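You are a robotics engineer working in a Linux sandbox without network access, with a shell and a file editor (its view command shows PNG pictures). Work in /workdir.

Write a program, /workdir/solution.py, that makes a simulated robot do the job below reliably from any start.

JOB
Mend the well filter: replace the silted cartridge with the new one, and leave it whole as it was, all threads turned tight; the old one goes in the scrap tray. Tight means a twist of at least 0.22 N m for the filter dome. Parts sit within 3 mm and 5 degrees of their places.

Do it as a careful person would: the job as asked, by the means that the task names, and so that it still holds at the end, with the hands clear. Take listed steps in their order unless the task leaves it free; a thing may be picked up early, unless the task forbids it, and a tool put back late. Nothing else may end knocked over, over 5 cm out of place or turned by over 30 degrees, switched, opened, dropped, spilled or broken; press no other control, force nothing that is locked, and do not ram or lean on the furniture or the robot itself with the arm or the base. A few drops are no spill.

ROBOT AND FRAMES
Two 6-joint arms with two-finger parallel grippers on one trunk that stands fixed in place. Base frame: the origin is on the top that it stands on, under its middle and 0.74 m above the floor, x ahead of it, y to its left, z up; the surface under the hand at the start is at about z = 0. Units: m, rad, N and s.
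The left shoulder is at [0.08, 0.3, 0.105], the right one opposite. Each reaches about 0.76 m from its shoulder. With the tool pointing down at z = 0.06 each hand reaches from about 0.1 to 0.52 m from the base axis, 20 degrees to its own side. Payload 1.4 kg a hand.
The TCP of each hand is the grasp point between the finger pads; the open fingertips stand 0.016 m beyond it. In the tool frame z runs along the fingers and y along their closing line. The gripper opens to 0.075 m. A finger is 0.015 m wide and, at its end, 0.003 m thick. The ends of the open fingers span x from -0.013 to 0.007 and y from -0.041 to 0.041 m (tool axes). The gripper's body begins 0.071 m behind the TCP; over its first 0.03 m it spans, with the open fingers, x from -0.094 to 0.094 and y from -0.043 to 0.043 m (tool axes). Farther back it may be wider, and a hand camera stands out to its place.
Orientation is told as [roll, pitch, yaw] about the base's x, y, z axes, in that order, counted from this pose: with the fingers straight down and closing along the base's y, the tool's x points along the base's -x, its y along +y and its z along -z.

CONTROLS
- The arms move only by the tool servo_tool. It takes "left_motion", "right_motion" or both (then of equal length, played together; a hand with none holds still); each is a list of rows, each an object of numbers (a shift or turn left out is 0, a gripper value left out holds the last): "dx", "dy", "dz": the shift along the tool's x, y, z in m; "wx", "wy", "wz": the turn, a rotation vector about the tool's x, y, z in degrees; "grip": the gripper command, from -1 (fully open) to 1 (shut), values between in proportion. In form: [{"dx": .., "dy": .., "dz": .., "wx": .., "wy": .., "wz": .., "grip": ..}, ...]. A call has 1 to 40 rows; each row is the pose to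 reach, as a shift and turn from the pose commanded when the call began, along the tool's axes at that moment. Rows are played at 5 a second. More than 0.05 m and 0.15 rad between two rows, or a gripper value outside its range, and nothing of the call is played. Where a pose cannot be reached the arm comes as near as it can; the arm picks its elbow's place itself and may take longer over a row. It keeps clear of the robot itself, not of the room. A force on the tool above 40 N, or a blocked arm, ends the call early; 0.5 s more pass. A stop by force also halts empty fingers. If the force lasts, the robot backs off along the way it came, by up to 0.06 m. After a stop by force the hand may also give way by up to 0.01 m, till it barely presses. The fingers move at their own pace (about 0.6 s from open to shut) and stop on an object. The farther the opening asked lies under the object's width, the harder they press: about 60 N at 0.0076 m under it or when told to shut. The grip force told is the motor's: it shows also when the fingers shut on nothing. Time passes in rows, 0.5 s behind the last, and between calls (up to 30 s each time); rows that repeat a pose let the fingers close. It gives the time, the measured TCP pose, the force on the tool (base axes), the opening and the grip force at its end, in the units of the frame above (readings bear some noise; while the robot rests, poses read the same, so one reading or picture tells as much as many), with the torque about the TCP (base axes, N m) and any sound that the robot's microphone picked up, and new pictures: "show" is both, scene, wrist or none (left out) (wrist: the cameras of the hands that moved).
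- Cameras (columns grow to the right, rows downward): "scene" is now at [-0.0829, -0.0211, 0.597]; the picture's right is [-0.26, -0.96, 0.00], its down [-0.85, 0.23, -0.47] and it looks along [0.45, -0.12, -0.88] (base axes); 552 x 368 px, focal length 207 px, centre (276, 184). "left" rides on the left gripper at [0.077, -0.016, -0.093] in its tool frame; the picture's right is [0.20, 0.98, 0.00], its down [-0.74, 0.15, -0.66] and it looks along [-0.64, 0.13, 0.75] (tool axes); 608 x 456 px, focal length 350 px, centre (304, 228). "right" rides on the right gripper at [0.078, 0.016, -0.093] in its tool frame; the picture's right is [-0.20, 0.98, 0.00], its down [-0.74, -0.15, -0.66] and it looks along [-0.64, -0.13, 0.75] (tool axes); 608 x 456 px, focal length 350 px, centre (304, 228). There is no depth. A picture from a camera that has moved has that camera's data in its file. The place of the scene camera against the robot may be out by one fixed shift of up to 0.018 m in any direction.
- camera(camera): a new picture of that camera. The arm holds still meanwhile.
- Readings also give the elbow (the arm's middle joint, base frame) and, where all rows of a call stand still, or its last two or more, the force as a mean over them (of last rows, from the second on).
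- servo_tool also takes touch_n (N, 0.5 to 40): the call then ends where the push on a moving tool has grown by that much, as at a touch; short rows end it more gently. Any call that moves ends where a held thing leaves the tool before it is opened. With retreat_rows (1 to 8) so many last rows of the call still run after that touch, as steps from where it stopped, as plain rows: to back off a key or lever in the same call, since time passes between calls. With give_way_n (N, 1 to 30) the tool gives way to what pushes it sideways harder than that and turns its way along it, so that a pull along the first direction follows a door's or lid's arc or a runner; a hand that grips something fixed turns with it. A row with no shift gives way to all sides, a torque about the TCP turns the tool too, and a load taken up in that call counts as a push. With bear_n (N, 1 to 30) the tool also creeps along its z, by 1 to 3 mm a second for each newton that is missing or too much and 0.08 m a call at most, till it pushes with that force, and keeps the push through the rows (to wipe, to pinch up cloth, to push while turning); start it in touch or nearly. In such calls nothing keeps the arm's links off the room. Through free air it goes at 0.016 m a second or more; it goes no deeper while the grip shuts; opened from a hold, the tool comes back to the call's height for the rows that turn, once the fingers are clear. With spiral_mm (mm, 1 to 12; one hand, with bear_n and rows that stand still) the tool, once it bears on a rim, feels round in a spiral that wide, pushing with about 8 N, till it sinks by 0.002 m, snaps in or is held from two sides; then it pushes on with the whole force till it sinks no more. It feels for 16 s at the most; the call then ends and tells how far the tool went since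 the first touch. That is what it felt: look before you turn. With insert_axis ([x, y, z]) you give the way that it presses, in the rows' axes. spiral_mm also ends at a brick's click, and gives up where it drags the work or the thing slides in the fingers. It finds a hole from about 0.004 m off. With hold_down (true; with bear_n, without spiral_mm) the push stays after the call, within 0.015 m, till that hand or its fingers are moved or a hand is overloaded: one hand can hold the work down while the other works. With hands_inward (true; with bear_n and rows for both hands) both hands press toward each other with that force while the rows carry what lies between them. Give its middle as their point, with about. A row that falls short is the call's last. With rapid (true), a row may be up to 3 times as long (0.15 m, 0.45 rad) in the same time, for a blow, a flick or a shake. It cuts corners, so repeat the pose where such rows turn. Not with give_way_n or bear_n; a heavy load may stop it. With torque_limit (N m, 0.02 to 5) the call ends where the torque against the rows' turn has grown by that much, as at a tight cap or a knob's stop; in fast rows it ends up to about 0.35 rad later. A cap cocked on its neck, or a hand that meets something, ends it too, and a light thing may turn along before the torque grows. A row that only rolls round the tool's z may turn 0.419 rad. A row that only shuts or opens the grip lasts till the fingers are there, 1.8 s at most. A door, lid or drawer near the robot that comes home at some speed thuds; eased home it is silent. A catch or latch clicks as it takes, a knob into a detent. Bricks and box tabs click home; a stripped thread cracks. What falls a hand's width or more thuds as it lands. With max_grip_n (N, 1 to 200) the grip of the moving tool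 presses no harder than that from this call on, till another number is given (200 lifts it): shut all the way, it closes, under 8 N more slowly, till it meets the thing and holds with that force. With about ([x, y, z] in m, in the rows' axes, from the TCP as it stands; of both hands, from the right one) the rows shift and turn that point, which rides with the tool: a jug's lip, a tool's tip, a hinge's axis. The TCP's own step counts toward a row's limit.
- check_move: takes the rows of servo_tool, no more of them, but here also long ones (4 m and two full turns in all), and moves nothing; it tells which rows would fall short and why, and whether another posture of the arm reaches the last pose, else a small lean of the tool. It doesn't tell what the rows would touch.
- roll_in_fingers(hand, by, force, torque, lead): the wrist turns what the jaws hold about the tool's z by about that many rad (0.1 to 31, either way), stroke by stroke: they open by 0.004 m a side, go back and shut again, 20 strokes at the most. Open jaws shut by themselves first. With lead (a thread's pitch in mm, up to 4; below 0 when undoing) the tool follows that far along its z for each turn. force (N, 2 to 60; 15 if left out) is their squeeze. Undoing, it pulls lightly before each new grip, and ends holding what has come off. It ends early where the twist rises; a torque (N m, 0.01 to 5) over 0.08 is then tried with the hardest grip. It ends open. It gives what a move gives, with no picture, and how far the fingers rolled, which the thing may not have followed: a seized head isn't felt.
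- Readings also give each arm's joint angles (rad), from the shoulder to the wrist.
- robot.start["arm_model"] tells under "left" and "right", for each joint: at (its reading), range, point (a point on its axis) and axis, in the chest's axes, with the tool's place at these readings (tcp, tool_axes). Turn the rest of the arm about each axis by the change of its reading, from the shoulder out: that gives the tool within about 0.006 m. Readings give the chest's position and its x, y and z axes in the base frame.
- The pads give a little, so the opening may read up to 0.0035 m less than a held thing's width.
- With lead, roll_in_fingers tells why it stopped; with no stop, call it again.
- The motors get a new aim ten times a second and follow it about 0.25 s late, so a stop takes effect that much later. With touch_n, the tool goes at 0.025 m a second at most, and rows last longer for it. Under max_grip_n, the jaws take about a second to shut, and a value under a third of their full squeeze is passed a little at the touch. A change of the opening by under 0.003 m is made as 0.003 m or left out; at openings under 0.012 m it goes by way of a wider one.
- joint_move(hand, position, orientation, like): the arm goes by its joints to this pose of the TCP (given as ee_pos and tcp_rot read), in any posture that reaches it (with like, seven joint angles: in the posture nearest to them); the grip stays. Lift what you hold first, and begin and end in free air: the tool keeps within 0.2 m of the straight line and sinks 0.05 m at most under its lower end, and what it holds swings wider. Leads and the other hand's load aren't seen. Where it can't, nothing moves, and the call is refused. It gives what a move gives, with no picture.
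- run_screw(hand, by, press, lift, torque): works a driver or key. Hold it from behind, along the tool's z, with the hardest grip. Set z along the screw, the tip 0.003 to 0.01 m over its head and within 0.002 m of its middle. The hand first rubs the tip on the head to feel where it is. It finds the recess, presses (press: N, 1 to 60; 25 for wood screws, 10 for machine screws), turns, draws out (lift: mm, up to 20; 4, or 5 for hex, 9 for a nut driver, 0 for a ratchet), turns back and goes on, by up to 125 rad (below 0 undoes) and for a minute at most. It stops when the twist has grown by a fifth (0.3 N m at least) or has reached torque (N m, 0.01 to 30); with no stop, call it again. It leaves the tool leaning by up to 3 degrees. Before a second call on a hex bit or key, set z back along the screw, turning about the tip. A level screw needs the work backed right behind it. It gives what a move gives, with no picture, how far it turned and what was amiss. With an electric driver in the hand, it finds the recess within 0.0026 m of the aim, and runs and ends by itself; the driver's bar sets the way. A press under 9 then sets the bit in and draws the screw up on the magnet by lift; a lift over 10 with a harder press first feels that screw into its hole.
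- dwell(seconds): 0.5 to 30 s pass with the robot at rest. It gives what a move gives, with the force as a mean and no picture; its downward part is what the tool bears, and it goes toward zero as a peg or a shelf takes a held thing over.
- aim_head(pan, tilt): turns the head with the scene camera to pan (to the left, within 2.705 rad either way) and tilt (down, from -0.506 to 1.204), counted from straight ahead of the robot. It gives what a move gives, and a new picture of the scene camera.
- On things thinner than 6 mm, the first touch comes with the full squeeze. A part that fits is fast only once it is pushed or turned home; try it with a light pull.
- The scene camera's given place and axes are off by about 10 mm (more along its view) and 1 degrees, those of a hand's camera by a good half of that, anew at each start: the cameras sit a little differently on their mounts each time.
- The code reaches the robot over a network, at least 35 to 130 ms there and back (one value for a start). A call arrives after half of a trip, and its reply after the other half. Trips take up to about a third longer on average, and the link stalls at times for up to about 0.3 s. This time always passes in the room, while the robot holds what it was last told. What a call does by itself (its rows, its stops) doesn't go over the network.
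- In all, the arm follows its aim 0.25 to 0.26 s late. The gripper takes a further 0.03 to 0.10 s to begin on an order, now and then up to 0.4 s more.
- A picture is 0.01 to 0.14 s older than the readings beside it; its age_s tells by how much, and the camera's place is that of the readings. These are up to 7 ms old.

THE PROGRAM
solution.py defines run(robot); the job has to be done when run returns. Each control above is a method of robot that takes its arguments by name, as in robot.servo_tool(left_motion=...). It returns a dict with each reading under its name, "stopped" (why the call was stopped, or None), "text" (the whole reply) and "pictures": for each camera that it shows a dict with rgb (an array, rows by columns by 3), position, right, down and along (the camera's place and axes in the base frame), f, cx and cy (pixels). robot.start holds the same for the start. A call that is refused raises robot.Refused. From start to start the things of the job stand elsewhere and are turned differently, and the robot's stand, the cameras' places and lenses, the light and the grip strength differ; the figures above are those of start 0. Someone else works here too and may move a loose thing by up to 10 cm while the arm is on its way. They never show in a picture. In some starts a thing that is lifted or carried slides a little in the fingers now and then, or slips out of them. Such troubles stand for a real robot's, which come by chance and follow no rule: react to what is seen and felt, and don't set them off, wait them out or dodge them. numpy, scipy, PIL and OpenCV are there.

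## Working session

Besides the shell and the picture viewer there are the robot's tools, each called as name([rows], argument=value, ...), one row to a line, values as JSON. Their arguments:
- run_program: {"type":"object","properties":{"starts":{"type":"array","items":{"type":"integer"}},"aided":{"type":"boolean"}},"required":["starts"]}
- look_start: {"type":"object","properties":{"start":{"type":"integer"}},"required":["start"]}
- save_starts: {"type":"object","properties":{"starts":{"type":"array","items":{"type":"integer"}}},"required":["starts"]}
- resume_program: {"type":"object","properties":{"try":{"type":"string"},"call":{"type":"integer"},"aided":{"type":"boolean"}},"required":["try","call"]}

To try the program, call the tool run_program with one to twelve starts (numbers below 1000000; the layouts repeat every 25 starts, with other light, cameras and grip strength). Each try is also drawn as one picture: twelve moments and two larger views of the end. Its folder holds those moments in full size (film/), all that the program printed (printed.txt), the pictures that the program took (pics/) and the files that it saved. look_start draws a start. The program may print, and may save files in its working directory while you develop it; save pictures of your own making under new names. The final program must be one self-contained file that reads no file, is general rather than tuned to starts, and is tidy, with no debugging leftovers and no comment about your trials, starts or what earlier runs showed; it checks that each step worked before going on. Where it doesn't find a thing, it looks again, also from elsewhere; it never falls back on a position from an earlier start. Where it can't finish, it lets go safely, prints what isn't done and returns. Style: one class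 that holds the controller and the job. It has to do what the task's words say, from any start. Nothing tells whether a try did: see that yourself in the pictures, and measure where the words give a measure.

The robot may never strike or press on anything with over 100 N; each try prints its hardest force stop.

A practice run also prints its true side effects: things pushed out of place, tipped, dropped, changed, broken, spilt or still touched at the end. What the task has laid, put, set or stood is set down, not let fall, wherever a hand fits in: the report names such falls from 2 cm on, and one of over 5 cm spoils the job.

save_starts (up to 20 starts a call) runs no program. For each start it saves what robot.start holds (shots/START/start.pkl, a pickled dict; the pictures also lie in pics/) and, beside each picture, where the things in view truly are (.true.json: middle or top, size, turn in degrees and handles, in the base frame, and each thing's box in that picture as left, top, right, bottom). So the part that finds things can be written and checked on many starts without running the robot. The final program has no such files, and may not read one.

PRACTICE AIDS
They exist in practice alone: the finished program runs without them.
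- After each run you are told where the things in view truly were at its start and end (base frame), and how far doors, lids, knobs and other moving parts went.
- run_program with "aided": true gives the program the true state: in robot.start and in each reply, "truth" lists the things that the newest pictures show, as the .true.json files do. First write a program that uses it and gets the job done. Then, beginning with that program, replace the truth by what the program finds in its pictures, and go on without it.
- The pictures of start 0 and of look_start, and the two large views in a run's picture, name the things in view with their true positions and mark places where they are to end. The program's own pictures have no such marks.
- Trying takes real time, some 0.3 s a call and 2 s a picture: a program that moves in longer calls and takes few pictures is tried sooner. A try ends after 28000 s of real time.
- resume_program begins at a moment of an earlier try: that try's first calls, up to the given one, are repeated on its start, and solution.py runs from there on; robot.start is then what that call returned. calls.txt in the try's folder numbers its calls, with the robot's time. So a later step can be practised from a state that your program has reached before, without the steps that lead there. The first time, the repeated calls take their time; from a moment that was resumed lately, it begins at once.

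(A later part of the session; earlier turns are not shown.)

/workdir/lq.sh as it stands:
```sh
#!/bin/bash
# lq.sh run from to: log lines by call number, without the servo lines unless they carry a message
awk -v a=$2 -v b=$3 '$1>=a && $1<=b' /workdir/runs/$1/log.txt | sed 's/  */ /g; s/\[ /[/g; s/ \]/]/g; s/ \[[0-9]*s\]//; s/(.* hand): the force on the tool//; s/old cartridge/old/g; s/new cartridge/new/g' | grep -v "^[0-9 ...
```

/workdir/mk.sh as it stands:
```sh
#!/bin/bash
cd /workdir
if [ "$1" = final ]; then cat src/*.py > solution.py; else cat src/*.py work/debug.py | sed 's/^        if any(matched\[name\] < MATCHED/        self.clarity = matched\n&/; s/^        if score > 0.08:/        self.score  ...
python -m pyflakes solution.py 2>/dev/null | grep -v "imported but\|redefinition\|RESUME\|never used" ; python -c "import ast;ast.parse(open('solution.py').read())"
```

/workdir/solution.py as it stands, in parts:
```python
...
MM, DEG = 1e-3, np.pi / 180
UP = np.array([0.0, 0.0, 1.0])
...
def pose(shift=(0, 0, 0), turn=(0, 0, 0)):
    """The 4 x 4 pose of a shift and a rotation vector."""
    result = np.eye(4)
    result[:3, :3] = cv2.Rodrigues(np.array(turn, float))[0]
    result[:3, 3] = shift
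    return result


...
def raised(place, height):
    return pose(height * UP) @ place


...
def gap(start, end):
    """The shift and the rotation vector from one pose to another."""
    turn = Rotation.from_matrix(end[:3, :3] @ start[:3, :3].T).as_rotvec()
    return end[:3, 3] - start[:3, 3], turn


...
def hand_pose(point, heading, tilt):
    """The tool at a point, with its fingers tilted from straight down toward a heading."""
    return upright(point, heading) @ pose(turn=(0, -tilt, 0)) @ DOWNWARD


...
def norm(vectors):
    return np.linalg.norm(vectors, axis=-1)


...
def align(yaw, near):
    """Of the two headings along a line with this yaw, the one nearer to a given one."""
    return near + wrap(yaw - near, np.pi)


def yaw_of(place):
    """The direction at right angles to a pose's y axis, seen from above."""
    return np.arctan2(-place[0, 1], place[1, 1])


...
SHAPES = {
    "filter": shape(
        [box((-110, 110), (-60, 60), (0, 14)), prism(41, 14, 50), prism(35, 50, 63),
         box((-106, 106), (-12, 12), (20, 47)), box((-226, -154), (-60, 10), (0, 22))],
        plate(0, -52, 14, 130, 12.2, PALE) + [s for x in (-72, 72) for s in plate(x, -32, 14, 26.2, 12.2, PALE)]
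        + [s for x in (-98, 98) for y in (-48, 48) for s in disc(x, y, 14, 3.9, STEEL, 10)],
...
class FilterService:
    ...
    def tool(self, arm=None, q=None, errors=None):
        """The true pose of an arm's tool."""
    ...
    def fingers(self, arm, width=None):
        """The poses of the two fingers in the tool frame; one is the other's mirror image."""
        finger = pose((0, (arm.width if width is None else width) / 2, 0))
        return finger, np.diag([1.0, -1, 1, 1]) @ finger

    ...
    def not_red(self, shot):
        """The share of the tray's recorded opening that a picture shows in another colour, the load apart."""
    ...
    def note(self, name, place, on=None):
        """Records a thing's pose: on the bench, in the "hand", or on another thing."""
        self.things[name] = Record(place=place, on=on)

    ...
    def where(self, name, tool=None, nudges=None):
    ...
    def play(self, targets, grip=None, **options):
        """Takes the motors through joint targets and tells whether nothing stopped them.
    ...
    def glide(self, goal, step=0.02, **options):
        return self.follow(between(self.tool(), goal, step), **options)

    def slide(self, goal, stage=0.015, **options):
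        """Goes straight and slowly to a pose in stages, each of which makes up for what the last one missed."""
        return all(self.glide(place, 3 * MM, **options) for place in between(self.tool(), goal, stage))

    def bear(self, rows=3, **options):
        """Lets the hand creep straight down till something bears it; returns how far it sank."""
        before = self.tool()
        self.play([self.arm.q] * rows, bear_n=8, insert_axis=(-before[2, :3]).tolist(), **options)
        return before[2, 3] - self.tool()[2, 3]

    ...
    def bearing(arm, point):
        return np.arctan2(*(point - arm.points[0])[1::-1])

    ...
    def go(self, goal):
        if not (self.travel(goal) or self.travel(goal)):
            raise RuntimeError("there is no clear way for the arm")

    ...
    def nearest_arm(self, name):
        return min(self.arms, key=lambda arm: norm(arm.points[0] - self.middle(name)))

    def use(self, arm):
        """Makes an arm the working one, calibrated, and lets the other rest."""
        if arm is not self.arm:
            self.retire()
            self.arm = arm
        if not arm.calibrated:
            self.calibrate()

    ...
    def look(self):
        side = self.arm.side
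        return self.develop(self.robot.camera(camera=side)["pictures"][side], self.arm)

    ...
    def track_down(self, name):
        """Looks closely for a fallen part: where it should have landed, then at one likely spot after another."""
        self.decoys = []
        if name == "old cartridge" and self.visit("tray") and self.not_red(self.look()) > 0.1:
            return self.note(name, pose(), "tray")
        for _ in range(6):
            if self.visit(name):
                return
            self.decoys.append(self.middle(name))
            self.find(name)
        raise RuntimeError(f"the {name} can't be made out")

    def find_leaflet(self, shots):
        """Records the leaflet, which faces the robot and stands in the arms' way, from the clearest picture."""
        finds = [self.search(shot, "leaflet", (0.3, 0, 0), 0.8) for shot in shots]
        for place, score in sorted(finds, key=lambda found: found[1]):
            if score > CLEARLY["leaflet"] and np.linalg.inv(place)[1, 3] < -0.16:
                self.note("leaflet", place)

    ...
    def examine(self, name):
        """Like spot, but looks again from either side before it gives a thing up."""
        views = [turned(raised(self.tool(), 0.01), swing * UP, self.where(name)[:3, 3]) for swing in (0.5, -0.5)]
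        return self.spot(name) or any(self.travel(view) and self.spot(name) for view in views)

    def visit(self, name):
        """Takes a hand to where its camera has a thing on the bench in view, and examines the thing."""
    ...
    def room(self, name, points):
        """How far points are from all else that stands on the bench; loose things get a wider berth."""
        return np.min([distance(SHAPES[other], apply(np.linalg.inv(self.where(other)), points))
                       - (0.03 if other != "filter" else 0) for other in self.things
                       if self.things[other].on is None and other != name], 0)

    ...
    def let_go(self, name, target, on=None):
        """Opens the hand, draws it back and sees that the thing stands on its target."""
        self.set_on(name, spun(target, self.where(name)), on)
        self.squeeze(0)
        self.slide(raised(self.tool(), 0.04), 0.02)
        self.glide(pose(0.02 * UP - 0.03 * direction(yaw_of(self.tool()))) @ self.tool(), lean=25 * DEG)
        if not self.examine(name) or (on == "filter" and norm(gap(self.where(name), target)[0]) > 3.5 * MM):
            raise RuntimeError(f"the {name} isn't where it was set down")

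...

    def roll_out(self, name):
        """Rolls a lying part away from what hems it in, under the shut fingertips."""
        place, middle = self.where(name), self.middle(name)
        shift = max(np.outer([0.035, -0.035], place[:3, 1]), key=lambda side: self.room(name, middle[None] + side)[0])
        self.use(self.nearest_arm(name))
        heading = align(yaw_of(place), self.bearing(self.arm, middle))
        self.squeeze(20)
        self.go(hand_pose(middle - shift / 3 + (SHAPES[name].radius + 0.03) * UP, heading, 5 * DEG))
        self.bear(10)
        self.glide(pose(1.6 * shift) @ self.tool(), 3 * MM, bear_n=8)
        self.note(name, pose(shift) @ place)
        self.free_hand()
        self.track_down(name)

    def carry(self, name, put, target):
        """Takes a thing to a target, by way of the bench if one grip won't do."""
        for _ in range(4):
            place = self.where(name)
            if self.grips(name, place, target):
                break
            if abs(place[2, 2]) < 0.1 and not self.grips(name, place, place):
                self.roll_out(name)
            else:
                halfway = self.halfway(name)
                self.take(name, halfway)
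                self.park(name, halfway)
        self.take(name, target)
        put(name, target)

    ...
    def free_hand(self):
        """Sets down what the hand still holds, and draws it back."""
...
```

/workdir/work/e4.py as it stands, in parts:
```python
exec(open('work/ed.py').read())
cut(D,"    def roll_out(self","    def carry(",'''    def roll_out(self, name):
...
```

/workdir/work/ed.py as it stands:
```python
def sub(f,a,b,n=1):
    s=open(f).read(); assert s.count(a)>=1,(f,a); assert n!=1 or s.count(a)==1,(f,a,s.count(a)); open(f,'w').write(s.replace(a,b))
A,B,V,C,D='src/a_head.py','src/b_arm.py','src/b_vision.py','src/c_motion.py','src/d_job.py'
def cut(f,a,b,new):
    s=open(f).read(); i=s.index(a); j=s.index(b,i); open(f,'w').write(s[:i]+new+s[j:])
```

```bash
cd /workdir && sed 's/  */ /g; s/\[ /[/g; s/ \]/]/g; s/old cartridge/old/g' runs/049_start121/log.txt | grep -v "search" | cut -c1-175 | sed -n '10,30p'; ./lq.sh 049_start121 215 240
```

```text
185 fit True {'filter': 0.0, 'tray': 0.91} tool [0.5 -0.1 -0.] moved [-2.1 0.4 -0.] err[-1.5 -1.4 -0.5] tilt 0.0/0 dyaw 1 true 0
185 scrap_place -> @[299.7 -287.7 28.]
185 ROLL_OUT old [13s]
186 t=362 r n=4 max_grip_n=20 [-47.2 -396.8 139.6] yaw 4 tilt 0.3 F [-3 0 -2] Mz -0.02 w 0.0 
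187 t=366 r n=12 [27.8 -288.4 78.1] yaw -2 tilt 4.8 F [0 0 3] Mz 0.06 w 0.0 
188 t=368 r n=10 bear_n=8 [29.6 -287.6 58.4] yaw -2 tilt 5.0 F [0 -1 4] Mz 0.09 w 0.0 
188 bear -> 0.020
189 t=373 r n=19 bear_n=8 [27.5 -241.4 57.3] yaw -1 tilt 5.4 F [-3 -7 12] Mz 0.09 w 0.0 
189 FREE_HAND [30s]
190 t=374 r n=2 [26.3 -237.4 57.8] yaw -1 tilt 4.4 F [0 -2 13] Mz 0.1 w 0.0742 
191 t=375 r n=2 [33. -232.7 80.5] yaw -2 tilt 5.7 F [1 1 -4] Mz 0.06 w 0.0749 
191 TRACK_DOWN old [33s]
192 t=379 r n=13 [-59.1 -392. 135.7] yaw 2 tilt 1.8 F [3 2 2] Mz -0.04 w 0.0749 
193 fit True {'filter': 0.0, 'tray': 0.9} tool [0.2 -0.3 0.2] moved [-0.9 2. -0.] err[-2.4 -2.1 -0.5] tilt 0.0/0 dyaw 0 true 0
194 not_red -> 0.002
195 t=381 r n=8 [-42.1 -299.6 142.8] yaw 35 tilt 9.6 F [-2 0 -3] Mz -0.02 w 0.0749 
196 study old True [0.16, 0.62] [32.8 -189.6 24.] axis [-10. 1. 0.] err[-1.3 -3.4 1.] tilt 90.0/90
196 TAKE old @[299.7 -287.7 28.] [43s]
196 plan -> (right -1.920 6.186)
197 t=387 r n=16 [30.2 -187.4 89.7] yaw -4 tilt 19.9 F [0 -1 2] Mz 0.02 w 0.0749 
198 study old True [0.28, 0.54] [31.3 -186.4 24.] axis [-10. 0.8 0.] err[-2.8 -0.2 1.] tilt 90.0/90
218 LET_GO old @[299.7 -287.7 28.] tray
228 FREE_HAND
230 TRACK_DOWN old
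232 search tray 0 hand 0.78 [22.1 -406.6 0.] 89
232 fit True {'filter': 0.0, 'tray': 0.9, 'old ca': 0.16} tool [0.5 -0.3 -0.1] moved [-2.9 2. 0.] err[-0.7 -2.6 -0.5] tilt 0.0/0 dyaw 1 true -2
233 not_red -> 0.218
233 FREE_HAND
235 RETIRE
```

```bash
cd /workdir && cat > work/e5.py <<'E'
exec(open('work/ed.py').read())
sub(D,'''        self.go(hand_pose(middle - shift / 3 + (SHAPES[name].radius + 0.03) * UP, heading, 5 * DEG))
        self.bear(10)
        self.glide(pose(1.6 * shift) @ self.tool(), 3 * MM, bear_n=8)
        self.note(name, pose(shift) @ place)
        self.free_hand()
''','''        self.go(hand_pose(middle - shift / 4 + (SHAPES[name].radius + 0.03) * UP, heading, 5 * DEG))
        self.bear(10)
        self.glide(pose(1.6 * shift) @ self.tool(), 3 * MM, bear_n=8)
        self.note(name, pose(shift) @ place)
        self.slide(raised(self.tool(), 0.025))
        self.free_hand()
''')
sub(D,'''        if name == "old cartridge" and self.visit("tray") and self.not_red(self.look()) > 0.1:
            return self.note(name, pose(), "tray")
''','''        if name == "old cartridge" and self.tray_is_filled():
            return self.note(name, pose(), "tray")
''')
sub(D,'''    def find_leaflet(self''','''    def tray_is_filled(self):
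        return self.visit("tray") and self.not_red(self.look()) > 0.07

    def find_leaflet(self''')
sub(D,'''        if not self.examine(name) or (on == "filter" and norm(gap(self.where(name), target)[0]) > 3.5 * MM):
''','''        seen = self.tray_is_filled() if on == "tray" else self.examine(name)
        if not seen or (on == "filter" and norm(gap(self.where(name), target)[0]) > 3.5 * MM):
''')
E
python work/e5.py && ./mk.sh 046_start112 take_out_the_old_cartridge && echo "LOOK=171; FALLEN=['old cartridge']; FIRST='v.scrap_the_old_cartridge()'; LAST='take_out_the_old_cartridge'" >> solution.py
```

```text
(no output)
```

resume_program(try="046_start112", call=170, aided=true)

```text
start 112: the program ran to its end; ended at 563 s after 112 calls; force stops 0; side effects: none; picture: runs/050_start112/film.png
truly, at the start (base frame, m): new cartridge middle [0.414, -0.323, 0.035], turned 115.0 degrees; wire screen middle [0.247, -0.177, 0.071], turned -45.0 degrees; filter dome middle [0.247, -0.177, 0.102], turned -45.0 degrees; scrap tray middle [0.537, -0.438, 0.018], turned -45.0 degrees; leaflet middle [0.607, -0.177, 0.133], turned -58.0 degrees
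truly, at the end (base frame, m): new cartridge middle [0.414, -0.323, 0.035], turned 115.0 degrees; wire screen middle [0.318, -0.078, 0.031], turned -38.0 degrees; sealing bung middle [0.317, -0.078, 0.066], turned -38.0 degrees; filter dome middle [0.174, 0.034, 0.049], turned 67.0 degrees; silted cartridge middle [0.492, -0.426, 0.028], turned 75.0 degrees; leaflet middle [0.607, -0.177, 0.133], turned -58.0 degrees; scrap tray middle [0.534, -0.443, 0.018], turned -43.0 degrees
calls 282 real 662
```

```bash
cd /workdir && ./lq.sh 050_start112 170 290 | grep -v "search\|inhand\|PARK\|BRING\|GRASP\|SCRAP\|FREE" | head -50
```

```text
170 ===== take_out_the_old_cartridge
170 TRACK_DOWN old
172 fit True {'filter': 0.0, 'tray': 0.94} tool [0.1 0.2 0.] moved [-0.7 -1.2 -0.] err[4.9 -3. -0.5] tilt 0.0/0 dyaw 0 true 0
173 not_red -> 0.000
175 study old True [0.13, 0.4] [160.8 74. 24.] axis [5. -8.6 0.] err[160.1 73.5 -39.] tilt 90.0/0
177 fit True {'filter': 0.0, 'tray': 0.87} tool [-0. -0.1 0.1] moved [-0.2 1.1 -0.] err[4.7 -4.6 -0.5] tilt 0.0/0 dyaw 0 true 0
177 scrap_place -> @[552. -443.8 28.]
177 ROLL_OUT old
185 TRACK_DOWN old
187 fit True {'filter': 0.0, 'tray': 0.92} tool [0.1 0.1 0.1] moved [-1.1 0. -0.] err[6.4 -4.6 -0.5] tilt 0.0/0 dyaw 0 true 0
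188 not_red -> 0.000
190 study old True [0.11, 0.47] [144.5 65.4 24.] axis [5.6 -8.3 0.] err[-20.5 -12.5 0.] tilt 90.0/90
190 ROLL_OUT old
198 TRACK_DOWN old
200 fit True {'filter': 0.0, 'tray': 0.92} tool [0.1 0.1 0.1] moved [-1.4 -0.4 -0.] err[5. -5. -0.5] tilt 0.0/0 dyaw 1 true 0
201 not_red -> 0.000
203 study old True [0.09, 0.44] [89.1 8.3 24.] axis [-6.7 7.4 0.] err[8.7 6. -14.] tilt 90.0/90
203 ROLL_OUT old
211 TRACK_DOWN old
213 fit True {'filter': 0.0, 'tray': 0.86} tool [0. 0. 0.1] moved [-0.9 0.2 -0.] err[6.8 -4.9 -0.5] tilt 0.0/0 dyaw 0 true 0
214 not_red -> 0.000
216 study old True [0.18, 0.65] [134. 50.8 24.] axis [-7.2 6.9 0.] err[-1. 0. 0.] tilt 90.0/90
216 HALFWAY old
217 parking -> @[269.7 -357.7 0.]
217 halfway -> @[299.5 -340.5 24.]
217 TAKE old @[299.5 -340.5 24.]
217 plan -> (right -1.571 5.517)
219 study old True [0.26, 0.53] [132.3 53. 24.] axis [-7.1 7. 0.] err[-2.7 2.2 0.] tilt 90.0/90
241 LET_GO old @[299.5 -340.5 24.] None
247 study old True [0.25, 0.72] [-5.2 -158.9 24.] axis [-8.7 -5. 0.] err[-1. -3.2 1.] tilt 90.0/90
247 TAKE old @[552. -443.8 28.]
247 plan -> (right -1.396 0.522)
249 study old True [0.19, 0.71] [-6. -158.1 24.] axis [-8.7 -5. 0.] err[-1.9 -2.4 1.] tilt 90.0/90
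261 fit True {'tray': 0.84} tool [0.7 0.3 -2.6] moved [-6. -0.2 0.] err[0.8 -5. -0.5] tilt 0.0/0 dyaw -0 true 0
261 not_red -> 0.013
271 LET_GO old @[552. -443.8 28.] tray
278 fit True {'filter': 0.0, 'tray': 0.9, 'old ca': 0.86} tool [0.3 0. -0.2] moved [-3.9 1.5 0.] err[2.6 -4. -0.5] tilt 0.0/0 dyaw -0 true 2
279 not_red -> 0.204
281 RETIRE
```

```bash
cd /workdir && sed 's/  */ /g; s/\[ /[/g; s/ \]/]/g; s/old cartridge/old/g' runs/050_start112/log.txt | awk '($1>=179&&$1<=183)||($1>=192&&$1<=196)||($1>=205&&$1<=209)' | grep "t=" | cut -c1-120
```

```text
179 t=365 r n=21 [169.6 76.5 73.4] yaw -60 tilt 5.7 F [8 4 1] Mz 0.05 w 0.0003 
180 t=367 r n=10 bear_n=8 [168.9 75.4 60.5] yaw -60 tilt 5.7 F [4 2 11] Mz 0.02 w 0.0003 
181 t=372 r n=19 bear_n=8 [124.1 48.1 42.8] yaw -61 tilt 5.7 F [6 3 1] Mz -0.05 w 0.0003 
182 t=373 r n=5 [126.2 49.3 54.6] yaw -61 tilt 5.8 F [0 1 -2] Mz 0.0 w 0.0003 
183 t=375 r n=5 [122.9 46.2 66.9] yaw -61 tilt 5.7 F [0 1 -4] Mz -0.03 w 0.0003 
192 t=399 r n=21 [152.6 68.8 78.4] yaw -56 tilt 5.2 F [3 0 0] Mz 0.04 w 0.0 
193 t=401 r n=10 bear_n=8 [160.3 73.9 59.1] yaw -56 tilt 5.6 F [-3 -3 5] Mz 0.05 w 0.0 
194 t=406 r n=19 bear_n=8 [120.4 43.1 13.9] yaw -55 tilt 5.5 F [4 5 11] Mz 0.17 w 0.0 
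195 t=407 r n=5 [119.1 41.5 20.3] yaw -55 tilt 5.0 F [1 2 -4] Mz 0.1 w 0.0 
196 t=409 r n=7 [115.8 38.9 38.8] yaw -56 tilt 5.2 F [0 0 -3] Mz 0.05 w 0.0 
205 t=433 r n=17 [81.5 -0.4 81.] yaw -48 tilt 5.6 F [0 -1 3] Mz 0.12 w 0.0 
206 t=435 r n=10 bear_n=8 [80.8 -0.9 75.7] yaw -48 tilt 5.4 F [1 1 12] Mz -0.03 w 0.0 
207 t=440 r n=19 bear_n=8 [125.6 32.5 29.2] yaw -48 tilt 5.4 F [-6 -3 0] Mz 0.03 w 0.0 
208 t=442 r n=5 [128.2 33.1 39.2] yaw -49 tilt 5.5 F [1 0 -4] Mz 0.0 w 0.0 
209 t=443 r n=6 [123.9 33. 54.4] yaw -48 tilt 5.4 F [1 0 -4] Mz 0.02 w 0.0 
```

```bash
cd /workdir && cat > work/e6.py <<'E'
exec(open('work/ed.py').read())
cut(D,"    def roll_out(self","    def carry(",'''    def roll_out(self, name):
        """Draws a lying part away from what hems it in, cradled under the tips of the half open fingers."""
        place, middle = self.where(name), self.middle(name)
        shift = max(np.outer([0.04, -0.04], place[:3, 1]), key=lambda side: self.room(name, middle[None] + side)[0])
        self.use(self.nearest_arm(name))
        heading = align(yaw_of(place), self.bearing(self.arm, middle))
        self.play([self.arm.q] * 3, grip=0.1)
        self.go(hand_pose(middle + (SHAPES[name].radius + 0.03) * UP, heading, 5 * DEG))
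        self.bear(10)
        self.glide(pose(shift) @ self.tool(), 3 * MM, bear_n=8)
        self.note(name, pose(shift) @ place)
        self.slide(raised(self.tool(), 0.025))
        self.free_hand()
        self.track_down(name)

''')
E
python work/e6.py && ./mk.sh 046_start112 take_out_the_old_cartridge && echo "LOOK=171; FALLEN=['old cartridge']; FIRST='(v.track_down(\"old cartridge\"),v.roll_out(\"old cartridge\"))'; LAST='take_out_the_old_cartridge'; FilterService.scrap_the_old_cartridge=lambda v:0" >> solution.py
```

```text
(no output)
```

resume_program(try="046_start112", call=170, aided=true)

```text
start 112: the program ran to its end; ended at 384 s after 21 calls; force stops 0; side effects: none; picture: runs/051_start112/film.png
truly, at the start (base frame, m): new cartridge middle [0.414, -0.323, 0.035], turned 115.0 degrees; wire screen middle [0.247, -0.177, 0.071], turned -45.0 degrees; filter dome middle [0.247, -0.177, 0.102], turned -45.0 degrees; scrap tray middle [0.537, -0.438, 0.018], turned -45.0 degrees; leaflet middle [0.607, -0.177, 0.133], turned -58.0 degrees
truly, at the end (base frame, m): new cartridge middle [0.414, -0.323, 0.035], turned 115.0 degrees; wire screen middle [0.318, -0.078, 0.031], turned -38.0 degrees; sealing bung middle [0.317, -0.078, 0.066], turned -38.0 degrees; filter dome middle [0.174, 0.034, 0.049], turned 67.0 degrees; silted cartridge middle [0.386, -0.117, 0.023], turned -148.0 degrees; scrap top [0.537, -0.438, 0.004], turned -45.0 degrees; leaflet middle [0.607, -0.177, 0.133], turned -58.0 degrees; scrap tray middle [0.537, -0.438, 0.018], turned -45.0 degrees
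calls 191 real 51
```

```bash
cd /workdir && sed 's/  */ /g; s/\[ /[/g; s/ \]/]/g; s/old cartridge/old/g' runs/051_start112/log.txt | grep "t=\|study" | cut -c1-120 | sed -n '3,14p'; ./mk.sh 046_start121 take_out_the_old_cartridge && echo "LOOK=179; FALLEN=['old cartridge']; FIRST='(v.track_down(\"old cartridge\"),v.roll_out(\"old cartridge\"))'; LAST='take_out_the_old_cartridge'; FilterService.scrap_the_old_cartridge=lambda v:0" >> solution.py
```

```text
175 study old True [0.13, 0.44] [160.8 73.8 24.] axis [-5.3 8.5 0.] err[-4.9 -3.1 0.] tilt 90.0/90
176 t=351 r n=3 [79.5 45. 139.] yaw 28 tilt 8.4 F [-3 -3 -2] Mz 0.02 w 0.0341 
177 t=356 r n=21 [162.7 71. 78.3] yaw -58 tilt 5.6 F [3 2 2] Mz -0.02 w 0.0341 
178 t=359 r n=10 bear_n=8 [170.8 77. 53.4] yaw -59 tilt 5.6 F [-5 -3 5] Mz -0.02 w 0.0338 
179 t=363 r n=14 bear_n=8 [149.8 64.7 52.9] yaw -60 tilt 7.6 F [6 4 9] Mz 0.01 w 0.0338 
180 t=364 r n=5 [132.9 53.3 60.2] yaw -59 tilt 5.2 F [-5 -3 -2] Mz -0.04 w 0.0335 
181 t=367 r n=10 [151.7 64.6 77.1] yaw -59 tilt 7.8 F [3 2 0] Mz -0.01 w 0.0335 
182 t=368 r n=2 [153.2 65.2 78.7] yaw -59 tilt 8.0 F [-4 -1 -2] Mz -0.02 w 0.075 
183 t=369 r n=2 [155.8 68.1 108.9] yaw -59 tilt 8.3 F [-7 -3 -2] Mz 0.0 w 0.075 
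184 t=374 r n=19 [180. -233.4 151.3] yaw -17 tilt 17.2 F [9 -2 3] Mz -0.06 w 0.075 
187 t=378 r n=16 [27.1 9.6 131.6] yaw 25 tilt 6.5 F [4 2 3] Mz 0.03 w 0.075 
188 study old True [0.14, 0.52] [133.9 58.9 24.] axis [-5.7 8.2 0.] err[-4.9 -1.7 1.] tilt 90.0/90
```

resume_program(try="046_start121", call=178, aided=true)

```text
start 121: the program ran to its end; ended at 383 s after 21 calls; force stops 0; side effects: wf silted was dropped, not set down; picture: runs/052_start121/film.png
truly, at the start (base frame, m): new cartridge middle [0.124, -0.012, 0.035], turned 46.0 degrees; wire screen middle [0.25, 0.1, 0.071], turned -90.0 degrees; filter dome middle [0.25, 0.1, 0.102], turned -90.0 degrees; scrap top [0.27, -0.29, 0.004], turned -90.0 degrees; scrap tray middle [0.27, -0.29, 0.018], turned -90.0 degrees; leaflet middle [0.536, 0.077, 0.133], turned -85.0 degrees; seal grease box middle [0.665, -0.64, 0.028], turned -75.0 degrees
truly, at the end (base frame, m): new cartridge middle [0.124, -0.012, 0.035], turned 46.0 degrees; wire screen middle [0.132, 0.098, 0.031], turned -100.0 degrees; sealing bung middle [0.131, 0.099, 0.066], turned -100.0 degrees; filter dome middle [0.351, 0.378, 0.049], turned 17.0 degrees; silted cartridge middle [0.286, -0.143, 0.023], turned 89.0 degrees; scrap top [0.27, -0.293, 0.004], turned -90.0 degrees; scrap tray middle [0.27, -0.293, 0.018], turned -90.0 degrees; leaflet middle [0.536, 0.077, 0.133], turned -85.0 degrees
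calls 199 real 38
```

```bash
cd /workdir && sed 's/  */ /g; s/\[ /[/g; s/ \]/]/g; s/old cartridge/old/g' runs/052_start121/log.txt | grep "t=\|study" | cut -c1-120 | sed -n '3,14p'
```

```text
183 study old True [0.05, 0.4] [28.1 -278.2 24.] axis [-10. 0.4 0.] err[-6.8 -5.1 1.] tilt 90.0/90
184 t=356 r n=3 [-49.8 -396.3 140.4] yaw 3 tilt 2.9 F [3 -2 1] Mz 0.04 w 0.0355 
185 t=359 r n=13 [29.1 -276.4 80.6] yaw -2 tilt 5.3 F [0 -1 2] Mz 0.04 w 0.0355 
186 t=362 r n=10 bear_n=8 [29.8 -276.7 59.8] yaw -3 tilt 5.3 F [0 0 2] Mz 0.05 w 0.0355 
187 t=365 r n=14 bear_n=8 [28.6 -248.9 53.9] yaw -2 tilt 5.8 F [-2 -5 10] Mz 0.12 w 0.0333 
188 t=367 r n=5 [34.9 -238.9 60.9] yaw -3 tilt 5.9 F [2 0 -4] Mz 0.04 w 0.0326 
189 t=369 r n=8 [28.4 -248.5 80.5] yaw -2 tilt 5.6 F [1 1 -4] Mz -0.06 w 0.0326 
190 t=370 r n=2 [28.1 -248.9 80.9] yaw -2 tilt 5.4 F [-1 -2 -2] Mz -0.09 w 0.0746 
191 t=371 r n=2 [28.8 -248.1 108.2] yaw -2 tilt 5.6 F [0 0 -3] Mz -0.04 w 0.0746 
192 t=374 r n=11 [-60. -392.9 135.3] yaw 3 tilt 2.9 F [3 0 2] Mz -0.06 w 0.0746 
195 t=377 r n=9 [-40.3 -294.7 144.] yaw 36 tilt 10.6 F [-1 -1 -3] Mz 0.07 w 0.0746 
196 study old True [0.12, 0.66] [34.2 -245.8 24.] axis [-10. 0.2 0.] err[-1.8 -2.6 1.] tilt 90.0/90
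```

```bash
cd /workdir && python - <<'E'
exec(open('work/ed.py').read())
sub(D,'''        self.slide(raised(self.tool(), 0.025))
        self.free_hand()
''','''        self.glide(raised(self.tool(), 0.025))
        self.free_hand()
''')
E
./mk.sh && cp -r src work/src_053 && cat chk.sh
```

```text
#!/bin/bash
# chk.sh 040: odd messages in a batch
cd /workdir; python - "$1" <<'P'
import glob,re,sys,collections
for f in sorted(glob.glob(f'runs/{sys.argv[1]}_start*/log.txt')):
    C=collections.Counter(); s=open(f).read()
    for l in s.split('\n'):
        m=re.search(r' w [0-9.]+ (.*)',l)
        if m:
            t=re.sub(r'<[^>]*>','',m.group(1)).strip()
            if t and not re.search('changed by as much|torque grew',t): C[re.sub(r'-?[0-9.]+','#',t)[:70]]+=1
    C['fit False']=s.count('fit False'); C['FIND']=s.count(' FIND ')-1; C['notravel']=s.count('travel -> False'); C['nograsp']=s.count('grasp -> False'); C['nolift']=s.count('lift -> False'); C['spiral']=s.count('spiral_mm')
    mz=re.findall(r'Mz ([-\d.]+) w 0.01',s)
    print(f.split('/')[1],'Mz',mz[-1:],{k:v for k,v in C.items() if v})
P
```

run_program(starts=[287,288,289,290,291,292,293,294,295,296,297,298])

```text
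start 287: the program ran to its end; ended at 622 s after 330 calls; force stops 0; side effects: none; picture: runs/053_start287/film.png
truly, at the start (base frame, m): new cartridge middle [0.414, -0.323, 0.035], turned 115.0 degrees; wire screen middle [0.247, -0.177, 0.071], turned -45.0 degrees; filter dome middle [0.247, -0.177, 0.102], turned -45.0 degrees; scrap top [0.537, -0.438, 0.004], turned -45.0 degrees; scrap tray middle [0.537, -0.438, 0.018], turned -45.0 degrees; leaflet middle [0.607, -0.177, 0.133], turned -58.0 degrees
truly, at the end (base frame, m): wire screen middle [0.247, -0.176, 0.071], turned -45.0 degrees; filter dome middle [0.247, -0.177, 0.102], turned 34.0 degrees; silted cartridge middle [0.491, -0.421, 0.039], turned -92.0 degrees; scrap tray middle [0.537, -0.438, 0.018], turned -45.0 degrees; leaflet middle [0.607, -0.177, 0.133], turned -58.0 degrees
calls 330 real 1019

start 288: the program ran to its end; ended at 595 s after 332 calls; force stops 0; side effects: none; picture: runs/053_start288/film.png
truly, at the start (base frame, m): new cartridge middle [0.438, -0.327, 0.035], turned 163.0 degrees; wire screen middle [0.283, -0.212, 0.071], turned -45.0 degrees; filter dome middle [0.283, -0.212, 0.102], turned -39.0 degrees; silted cartridge middle [0.283, -0.212, 0.063], turned -45.0 degrees; leaflet middle [0.475, -0.101, 0.133], turned -50.0 degrees; scrap tray middle [0.573, -0.474, 0.018], turned -45.0 degrees
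truly, at the end (base frame, m): new cartridge middle [0.282, -0.212, 0.063], turned -172.0 degrees; wire screen middle [0.282, -0.213, 0.071], turned -46.0 degrees; filter dome middle [0.283, -0.212, 0.102], turned 21.0 degrees; silted cartridge middle [0.522, -0.454, 0.039], turned -85.0 degrees; leaflet middle [0.475, -0.101, 0.133], turned -50.0 degrees; scrap tray middle [0.573, -0.474, 0.018], turned -45.0 degrees
calls 332 real 989

start 289: the program ran to its end; ended at 637 s after 340 calls; force stops 0; side effects: none; picture: runs/053_start289/film.png
truly, at the start (base frame, m): new cartridge middle [0.239, -0.369, 0.035], turned 46.0 degrees; wire screen middle [0.247, -0.177, 0.071], turned -45.0 degrees; filter dome middle [0.247, -0.177, 0.102], turned -45.0 degrees; scrap top [0.537, -0.438, 0.004], turned -45.0 degrees; scrap tray middle [0.537, -0.438, 0.018], turned -45.0 degrees; leaflet middle [0.584, -0.111, 0.133], turned -37.0 degrees
truly, at the end (base frame, m): wire screen middle [0.248, -0.176, 0.071], turned -46.0 degrees; filter dome middle [0.247, -0.177, 0.102], turned 36.0 degrees; silted cartridge middle [0.487, -0.418, 0.039], turned -79.0 degrees; scrap tray middle [0.537, -0.438, 0.018], turned -45.0 degrees; leaflet middle [0.584, -0.111, 0.133], turned -37.0 degrees
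calls 340 real 1030

start 290: the program ran to its end; ended at 756 s after 445 calls; force stops 0; side effects: none; picture: runs/053_start290/film.png
truly, at the start (base frame, m): new cartridge middle [0.319, 0.386, 0.035], turned 40.0 degrees; wire screen middle [0.389, 0.318, 0.071], turned -135.0 degrees; sealing bung middle [0.389, 0.318, 0.106], turned -135.0 degrees; filter dome middle [0.389, 0.318, 0.102], turned -135.0 degrees; silted cartridge middle [0.389, 0.318, 0.063], turned -135.0 degrees; scrap top [0.214, 0.1, 0.004], turned 126.0 degrees; scrap tray middle [0.214, 0.1, 0.018], turned 126.0 degrees; leaflet middle [0.569, 0.02, 0.133], turned -148.0 degrees; seal grease box middle [0.159, -0.499, 0.028], turned -120.0 degrees
truly, at the end (base frame, m): new cartridge middle [0.389, 0.318, 0.063], turned 75.0 degrees; wire screen middle [0.39, 0.319, 0.071], turned -134.0 degrees; filter dome middle [0.389, 0.318, 0.102], turned 4.0 degrees; silted cartridge middle [0.212, 0.101, 0.039], turned 165.0 degrees; scrap tray middle [0.214, 0.1, 0.018], turned 126.0 degrees; leaflet middle [0.569, 0.02, 0.133], turned -148.0 degrees; seal grease box middle [0.159, -0.499, 0.028], turned -120.0 degrees
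calls 445 real 1203

start 291: the program ran to its end; ended at 673 s after 350 calls; force stops 0; side effects: none; picture: runs/053_start291/film.png
truly, at the start (base frame, m): new cartridge middle [0.224, -0.141, 0.035], turned 113.0 degrees; wire screen middle [0.25, 0.1, 0.071], turned -90.0 degrees; filter dome middle [0.25, 0.1, 0.102], turned -90.0 degrees; silted cartridge middle [0.25, 0.1, 0.063], turned -90.0 degrees; scrap top [0.27, -0.29, 0.004], turned -90.0 degrees; scrap tray middle [0.27, -0.29, 0.018], turned -90.0 degrees; leaflet middle [0.598, 0.035, 0.133], turned -99.0 degrees; seal grease box middle [0.665, -0.64, 0.028], turned -75.0 degrees
truly, at the end (base frame, m): new cartridge middle [0.251, 0.1, 0.063], turned 133.0 degrees; wire screen middle [0.251, 0.099, 0.071], turned -90.0 degrees; filter dome middle [0.25, 0.1, 0.102], turned -48.0 degrees; silted cartridge middle [0.285, -0.29, 0.039], turned -154.0 degrees; scrap top [0.27, -0.29, 0.004], turned -90.0 degrees; scrap tray middle [0.27, -0.29, 0.018], turned -90.0 degrees; leaflet middle [0.598, 0.035, 0.133], turned -99.0 degrees
calls 350 real 1020

start 292: the program ran to its end; ended at 623 s after 345 calls; force stops 0; side effects: none; picture: runs/053_start292/film.png
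truly, at the start (base frame, m): new cartridge middle [0.364, -0.36, 0.035], turned -145.0 degrees; wire screen middle [0.212, -0.212, 0.071], turned -45.0 degrees; filter dome middle [0.212, -0.212, 0.102], turned -45.0 degrees; scrap top [0.502, -0.474, 0.004], turned -45.0 degrees; leaflet middle [0.571, -0.137, 0.133], turned -57.0 degrees; scrap tray middle [0.502, -0.474, 0.018], turned -45.0 degrees
truly, at the end (base frame, m): wire screen middle [0.213, -0.211, 0.07], turned -46.0 degrees; filter dome middle [0.212, -0.212, 0.102], turned 33.0 degrees; silted cartridge middle [0.454, -0.457, 0.039], turned -149.0 degrees; leaflet middle [0.571, -0.137, 0.133], turned -57.0 degrees; scrap tray middle [0.502, -0.474, 0.018], turned -45.0 degrees
calls 345 real 980

start 293: the program ran to its end; ended at 637 s after 348 calls; force stops 0; side effects: none; picture: runs/053_start293/film.png
truly, at the start (base frame, m): new cartridge middle [0.497, -0.208, 0.035], turned 24.0 degrees; wire screen middle [0.247, -0.177, 0.071], turned -45.0 degrees; filter dome middle [0.247, -0.177, 0.102], turned -45.0 degrees; scrap top [0.537, -0.438, 0.004], turned -45.0 degrees; scrap tray middle [0.537, -0.438, 0.018], turned -45.0 degrees; leaflet middle [0.522, 0.021, 0.133], turned -37.0 degrees
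truly, at the end (base frame, m): wire screen middle [0.247, -0.177, 0.07], turned -44.0 degrees; filter dome middle [0.247, -0.177, 0.102], turned 32.0 degrees; silted cartridge middle [0.486, -0.418, 0.039], turned -78.0 degrees; leaflet middle [0.522, 0.021, 0.133], turned -37.0 degrees; scrap tray middle [0.537, -0.438, 0.018], turned -45.0 degrees
calls 348 real 994

start 294: the program ran to its end; ended at 670 s after 372 calls; force stops 0; side effects: none; picture: runs/053_start294/film.png
truly, at the start (base frame, m): new cartridge middle [0.377, -0.293, 0.035], turned 62.0 degrees; wire screen middle [0.247, -0.177, 0.071], turned -45.0 degrees; filter dome middle [0.247, -0.177, 0.102], turned -45.0 degrees; scrap top [0.537, -0.438, 0.004], turned -45.0 degrees; scrap tray middle [0.537, -0.438, 0.018], turned -45.0 degrees; leaflet middle [0.544, -0.06, 0.133], turned -47.0 degrees
truly, at the end (base frame, m): wire screen middle [0.248, -0.177, 0.071], turned -32.0 degrees; filter dome middle [0.247, -0.177, 0.102], turned 33.0 degrees; silted cartridge middle [0.491, -0.419, 0.039], turned -97.0 degrees; scrap tray middle [0.537, -0.438, 0.018], turned -45.0 degrees; leaflet middle [0.544, -0.06, 0.133], turned -47.0 degrees
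Trying again, because the dome slipped out of the fingers.
calls 372 real 1030

start 295: the program ran to its end; ended at 607 s after 344 calls; force stops 0; side effects: none; picture: runs/053_start295/film.png
truly, at the start (base frame, m): new cartridge middle [0.382, -0.275, 0.035], turned 130.0 degrees; wire screen middle [0.247, -0.177, 0.071], turned -45.0 degrees; filter dome middle [0.247, -0.177, 0.102], turned -45.0 degrees; scrap top [0.537, -0.438, 0.004], turned -45.0 degrees; scrap tray middle [0.537, -0.438, 0.018], turned -45.0 degrees; leaflet middle [0.519, 0.043, 0.133], turned -45.0 degrees
truly, at the end (base frame, m): wire screen middle [0.249, -0.176, 0.071], turned -45.0 degrees; filter dome middle [0.247, -0.177, 0.102], turned 34.0 degrees; silted cartridge middle [0.488, -0.419, 0.039], turned -96.0 degrees; scrap tray middle [0.537, -0.438, 0.018], turned -45.0 degrees; leaflet middle [0.519, 0.043, 0.133], turned -45.0 degrees
calls 344 real 984

start 296: the program ran to its end; ended at 660 s after 338 calls; force stops 0; side effects: none; picture: runs/053_start296/film.png
truly, at the start (base frame, m): new cartridge middle [0.124, -0.012, 0.035], turned 46.0 degrees; wire screen middle [0.25, 0.1, 0.071], turned -90.0 degrees; filter dome middle [0.25, 0.1, 0.102], turned -90.0 degrees; scrap top [0.27, -0.29, 0.004], turned -90.0 degrees; scrap tray middle [0.27, -0.29, 0.018], turned -90.0 degrees; leaflet middle [0.536, 0.077, 0.133], turned -85.0 degrees; seal grease box middle [0.665, -0.64, 0.028], turned -75.0 degrees
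truly, at the end (base frame, m): new cartridge middle [0.25, 0.101, 0.063], turned 22.0 degrees; wire screen middle [0.25, 0.101, 0.071], turned -115.0 degrees; filter dome middle [0.25, 0.1, 0.102], turned -46.0 degrees; silted cartridge middle [0.273, -0.289, 0.039], turned -122.0 degrees; scrap top [0.27, -0.29, 0.004], turned -90.0 degrees; scrap tray middle [0.27, -0.29, 0.018], turned -90.0 degrees; leaflet middle [0.536, 0.077, 0.133], turned -85.0 degrees
calls 338 real 995

start 297: the program ran to its end; ended at 643 s after 350 calls; force stops 0; side effects: none; picture: runs/053_start297/film.png
truly, at the start (base frame, m): new cartridge middle [0.324, 0.051, 0.035], turned 137.0 degrees; wire screen middle [0.2, 0.15, 0.071], turned -90.0 degrees; filter dome middle [0.2, 0.15, 0.102], turned -90.0 degrees; scrap top [0.22, -0.24, 0.004], turned -90.0 degrees; leaflet middle [0.517, 0.148, 0.133], turned -79.0 degrees; scrap tray middle [0.22, -0.24, 0.018], turned -90.0 degrees; seal grease box middle [0.615, -0.59, 0.028], turned -75.0 degrees
truly, at the end (base frame, m): wire screen middle [0.2, 0.149, 0.071], turned -89.0 degrees; filter dome middle [0.2, 0.15, 0.102], turned -52.0 degrees; silted cartridge middle [0.239, -0.194, 0.039], turned -112.0 degrees; scrap top [0.22, -0.24, 0.004], turned -90.0 degrees; scrap tray middle [0.22, -0.24, 0.018], turned -90.0 degrees; leaflet middle [0.517, 0.148, 0.133], turned -79.0 degrees; seal grease box middle [0.615, -0.59, 0.028], turned -75.0 degrees
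calls 350 real 988

start 298: the program ran to its end; ended at 674 s after 343 calls; force stops 0; side effects: none; picture: runs/053_start298/film.png
truly, at the start (base frame, m): new cartridge middle [0.098, 0.064, 0.035], turned -157.0 degrees; wire screen middle [0.25, 0.1, 0.071], turned -90.0 degrees; filter dome middle [0.25, 0.1, 0.102], turned -90.0 degrees; scrap top [0.27, -0.29, 0.004], turned -90.0 degrees; scrap tray middle [0.27, -0.29, 0.018], turned -90.0 degrees; leaflet middle [0.571, -0.056, 0.133], turned -96.0 degrees; seal grease box middle [0.665, -0.64, 0.028], turned -75.0 degrees
truly, at the end (base frame, m): wire screen middle [0.251, 0.101, 0.071], turned -179.0 degrees; filter dome middle [0.25, 0.1, 0.102], turned -46.0 degrees; silted cartridge middle [0.27, -0.29, 0.039], turned -121.0 degrees; scrap top [0.27, -0.29, 0.004], turned -90.0 degrees; scrap tray middle [0.27, -0.29, 0.018], turned -90.0 degrees; leaflet middle [0.571, -0.056, 0.133], turned -96.0 degrees
calls 343 real 1020
```

```bash
cd /workdir && ./chk.sh 053 && ./lq.sh 053_start290 0 500 130 | grep "False\|=====\|HALF\|FIND\|RETIRE\|CALIB" | head -50
```

```text
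053_start287 Mz ['1.12'] {}
053_start288 Mz ['1.11'] {}
053_start289 Mz ['1.12'] {}
053_start290 Mz ['1.02'] {}
053_start291 Mz ['1.28'] {}
053_start292 Mz ['1.15'] {}
053_start293 Mz ['1.28'] {}
053_start294 Mz ['1.08'] {'stopped in row # (right hand): the held thing left the tool; the comma': 1}
053_start295 Mz ['1.09'] {}
053_start296 Mz ['1.03'] {}
053_start297 Mz ['1.2'] {}
053_start298 Mz ['1.06'] {}
0 ===== survey_the_bench
3 CALIBRATE
18 FIND tray new
19 ===== unscrew_the_dome
97 ===== set_the_dome_aside
129 ===== set_the_screen_aside
162 ===== take_out_the_old_cartridge
196 ===== fit_the_new_cartridge
226 ===== refit_the_screen
259 ===== refit_the_bung
259 ===== refit_the_dome
290 ===== tighten_the_dome
444 RETIRE
```

View /workdir/runs/053_start290/film.png

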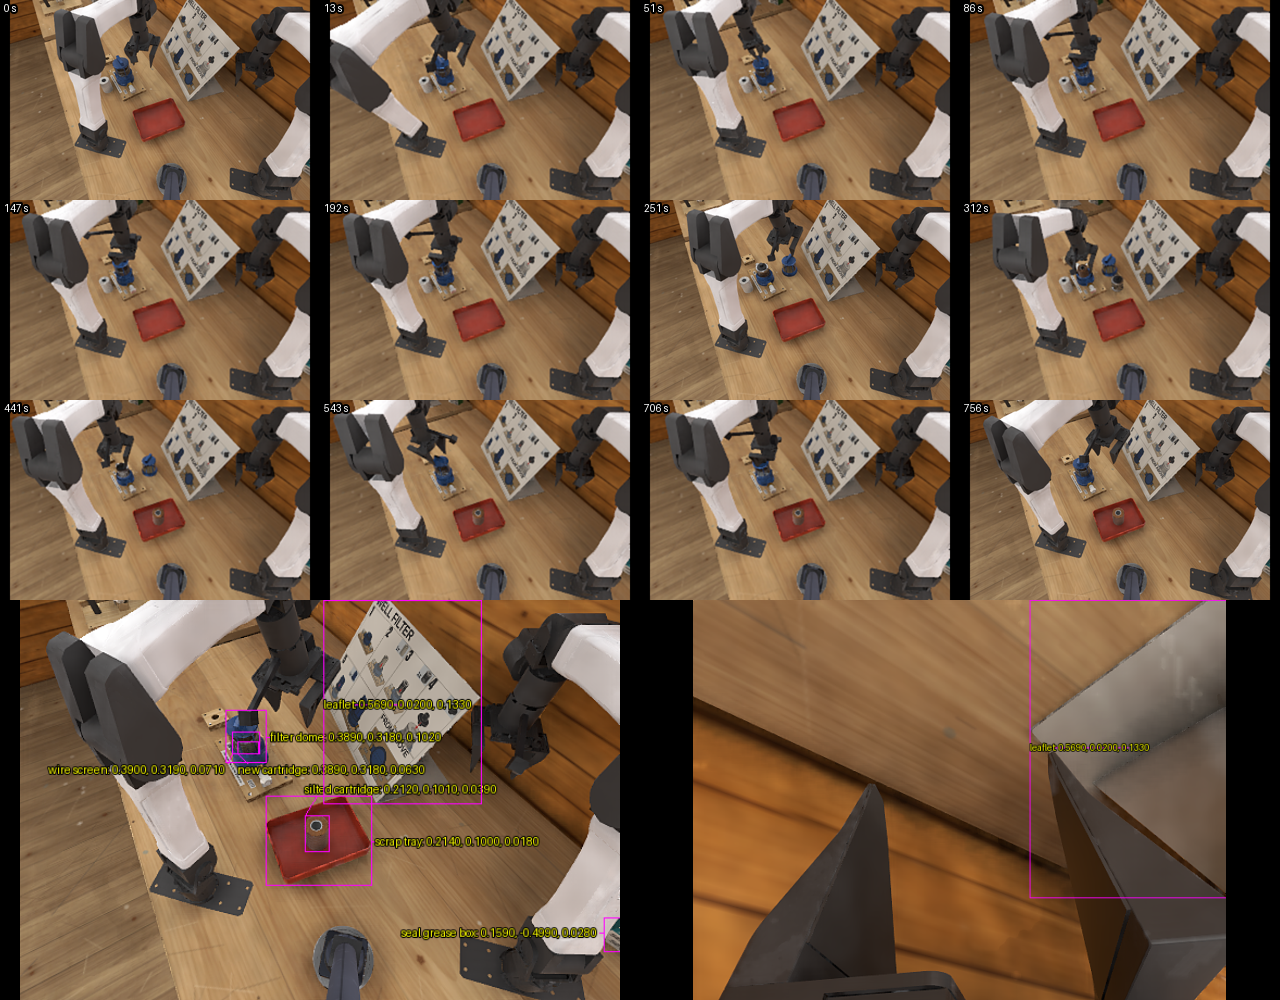

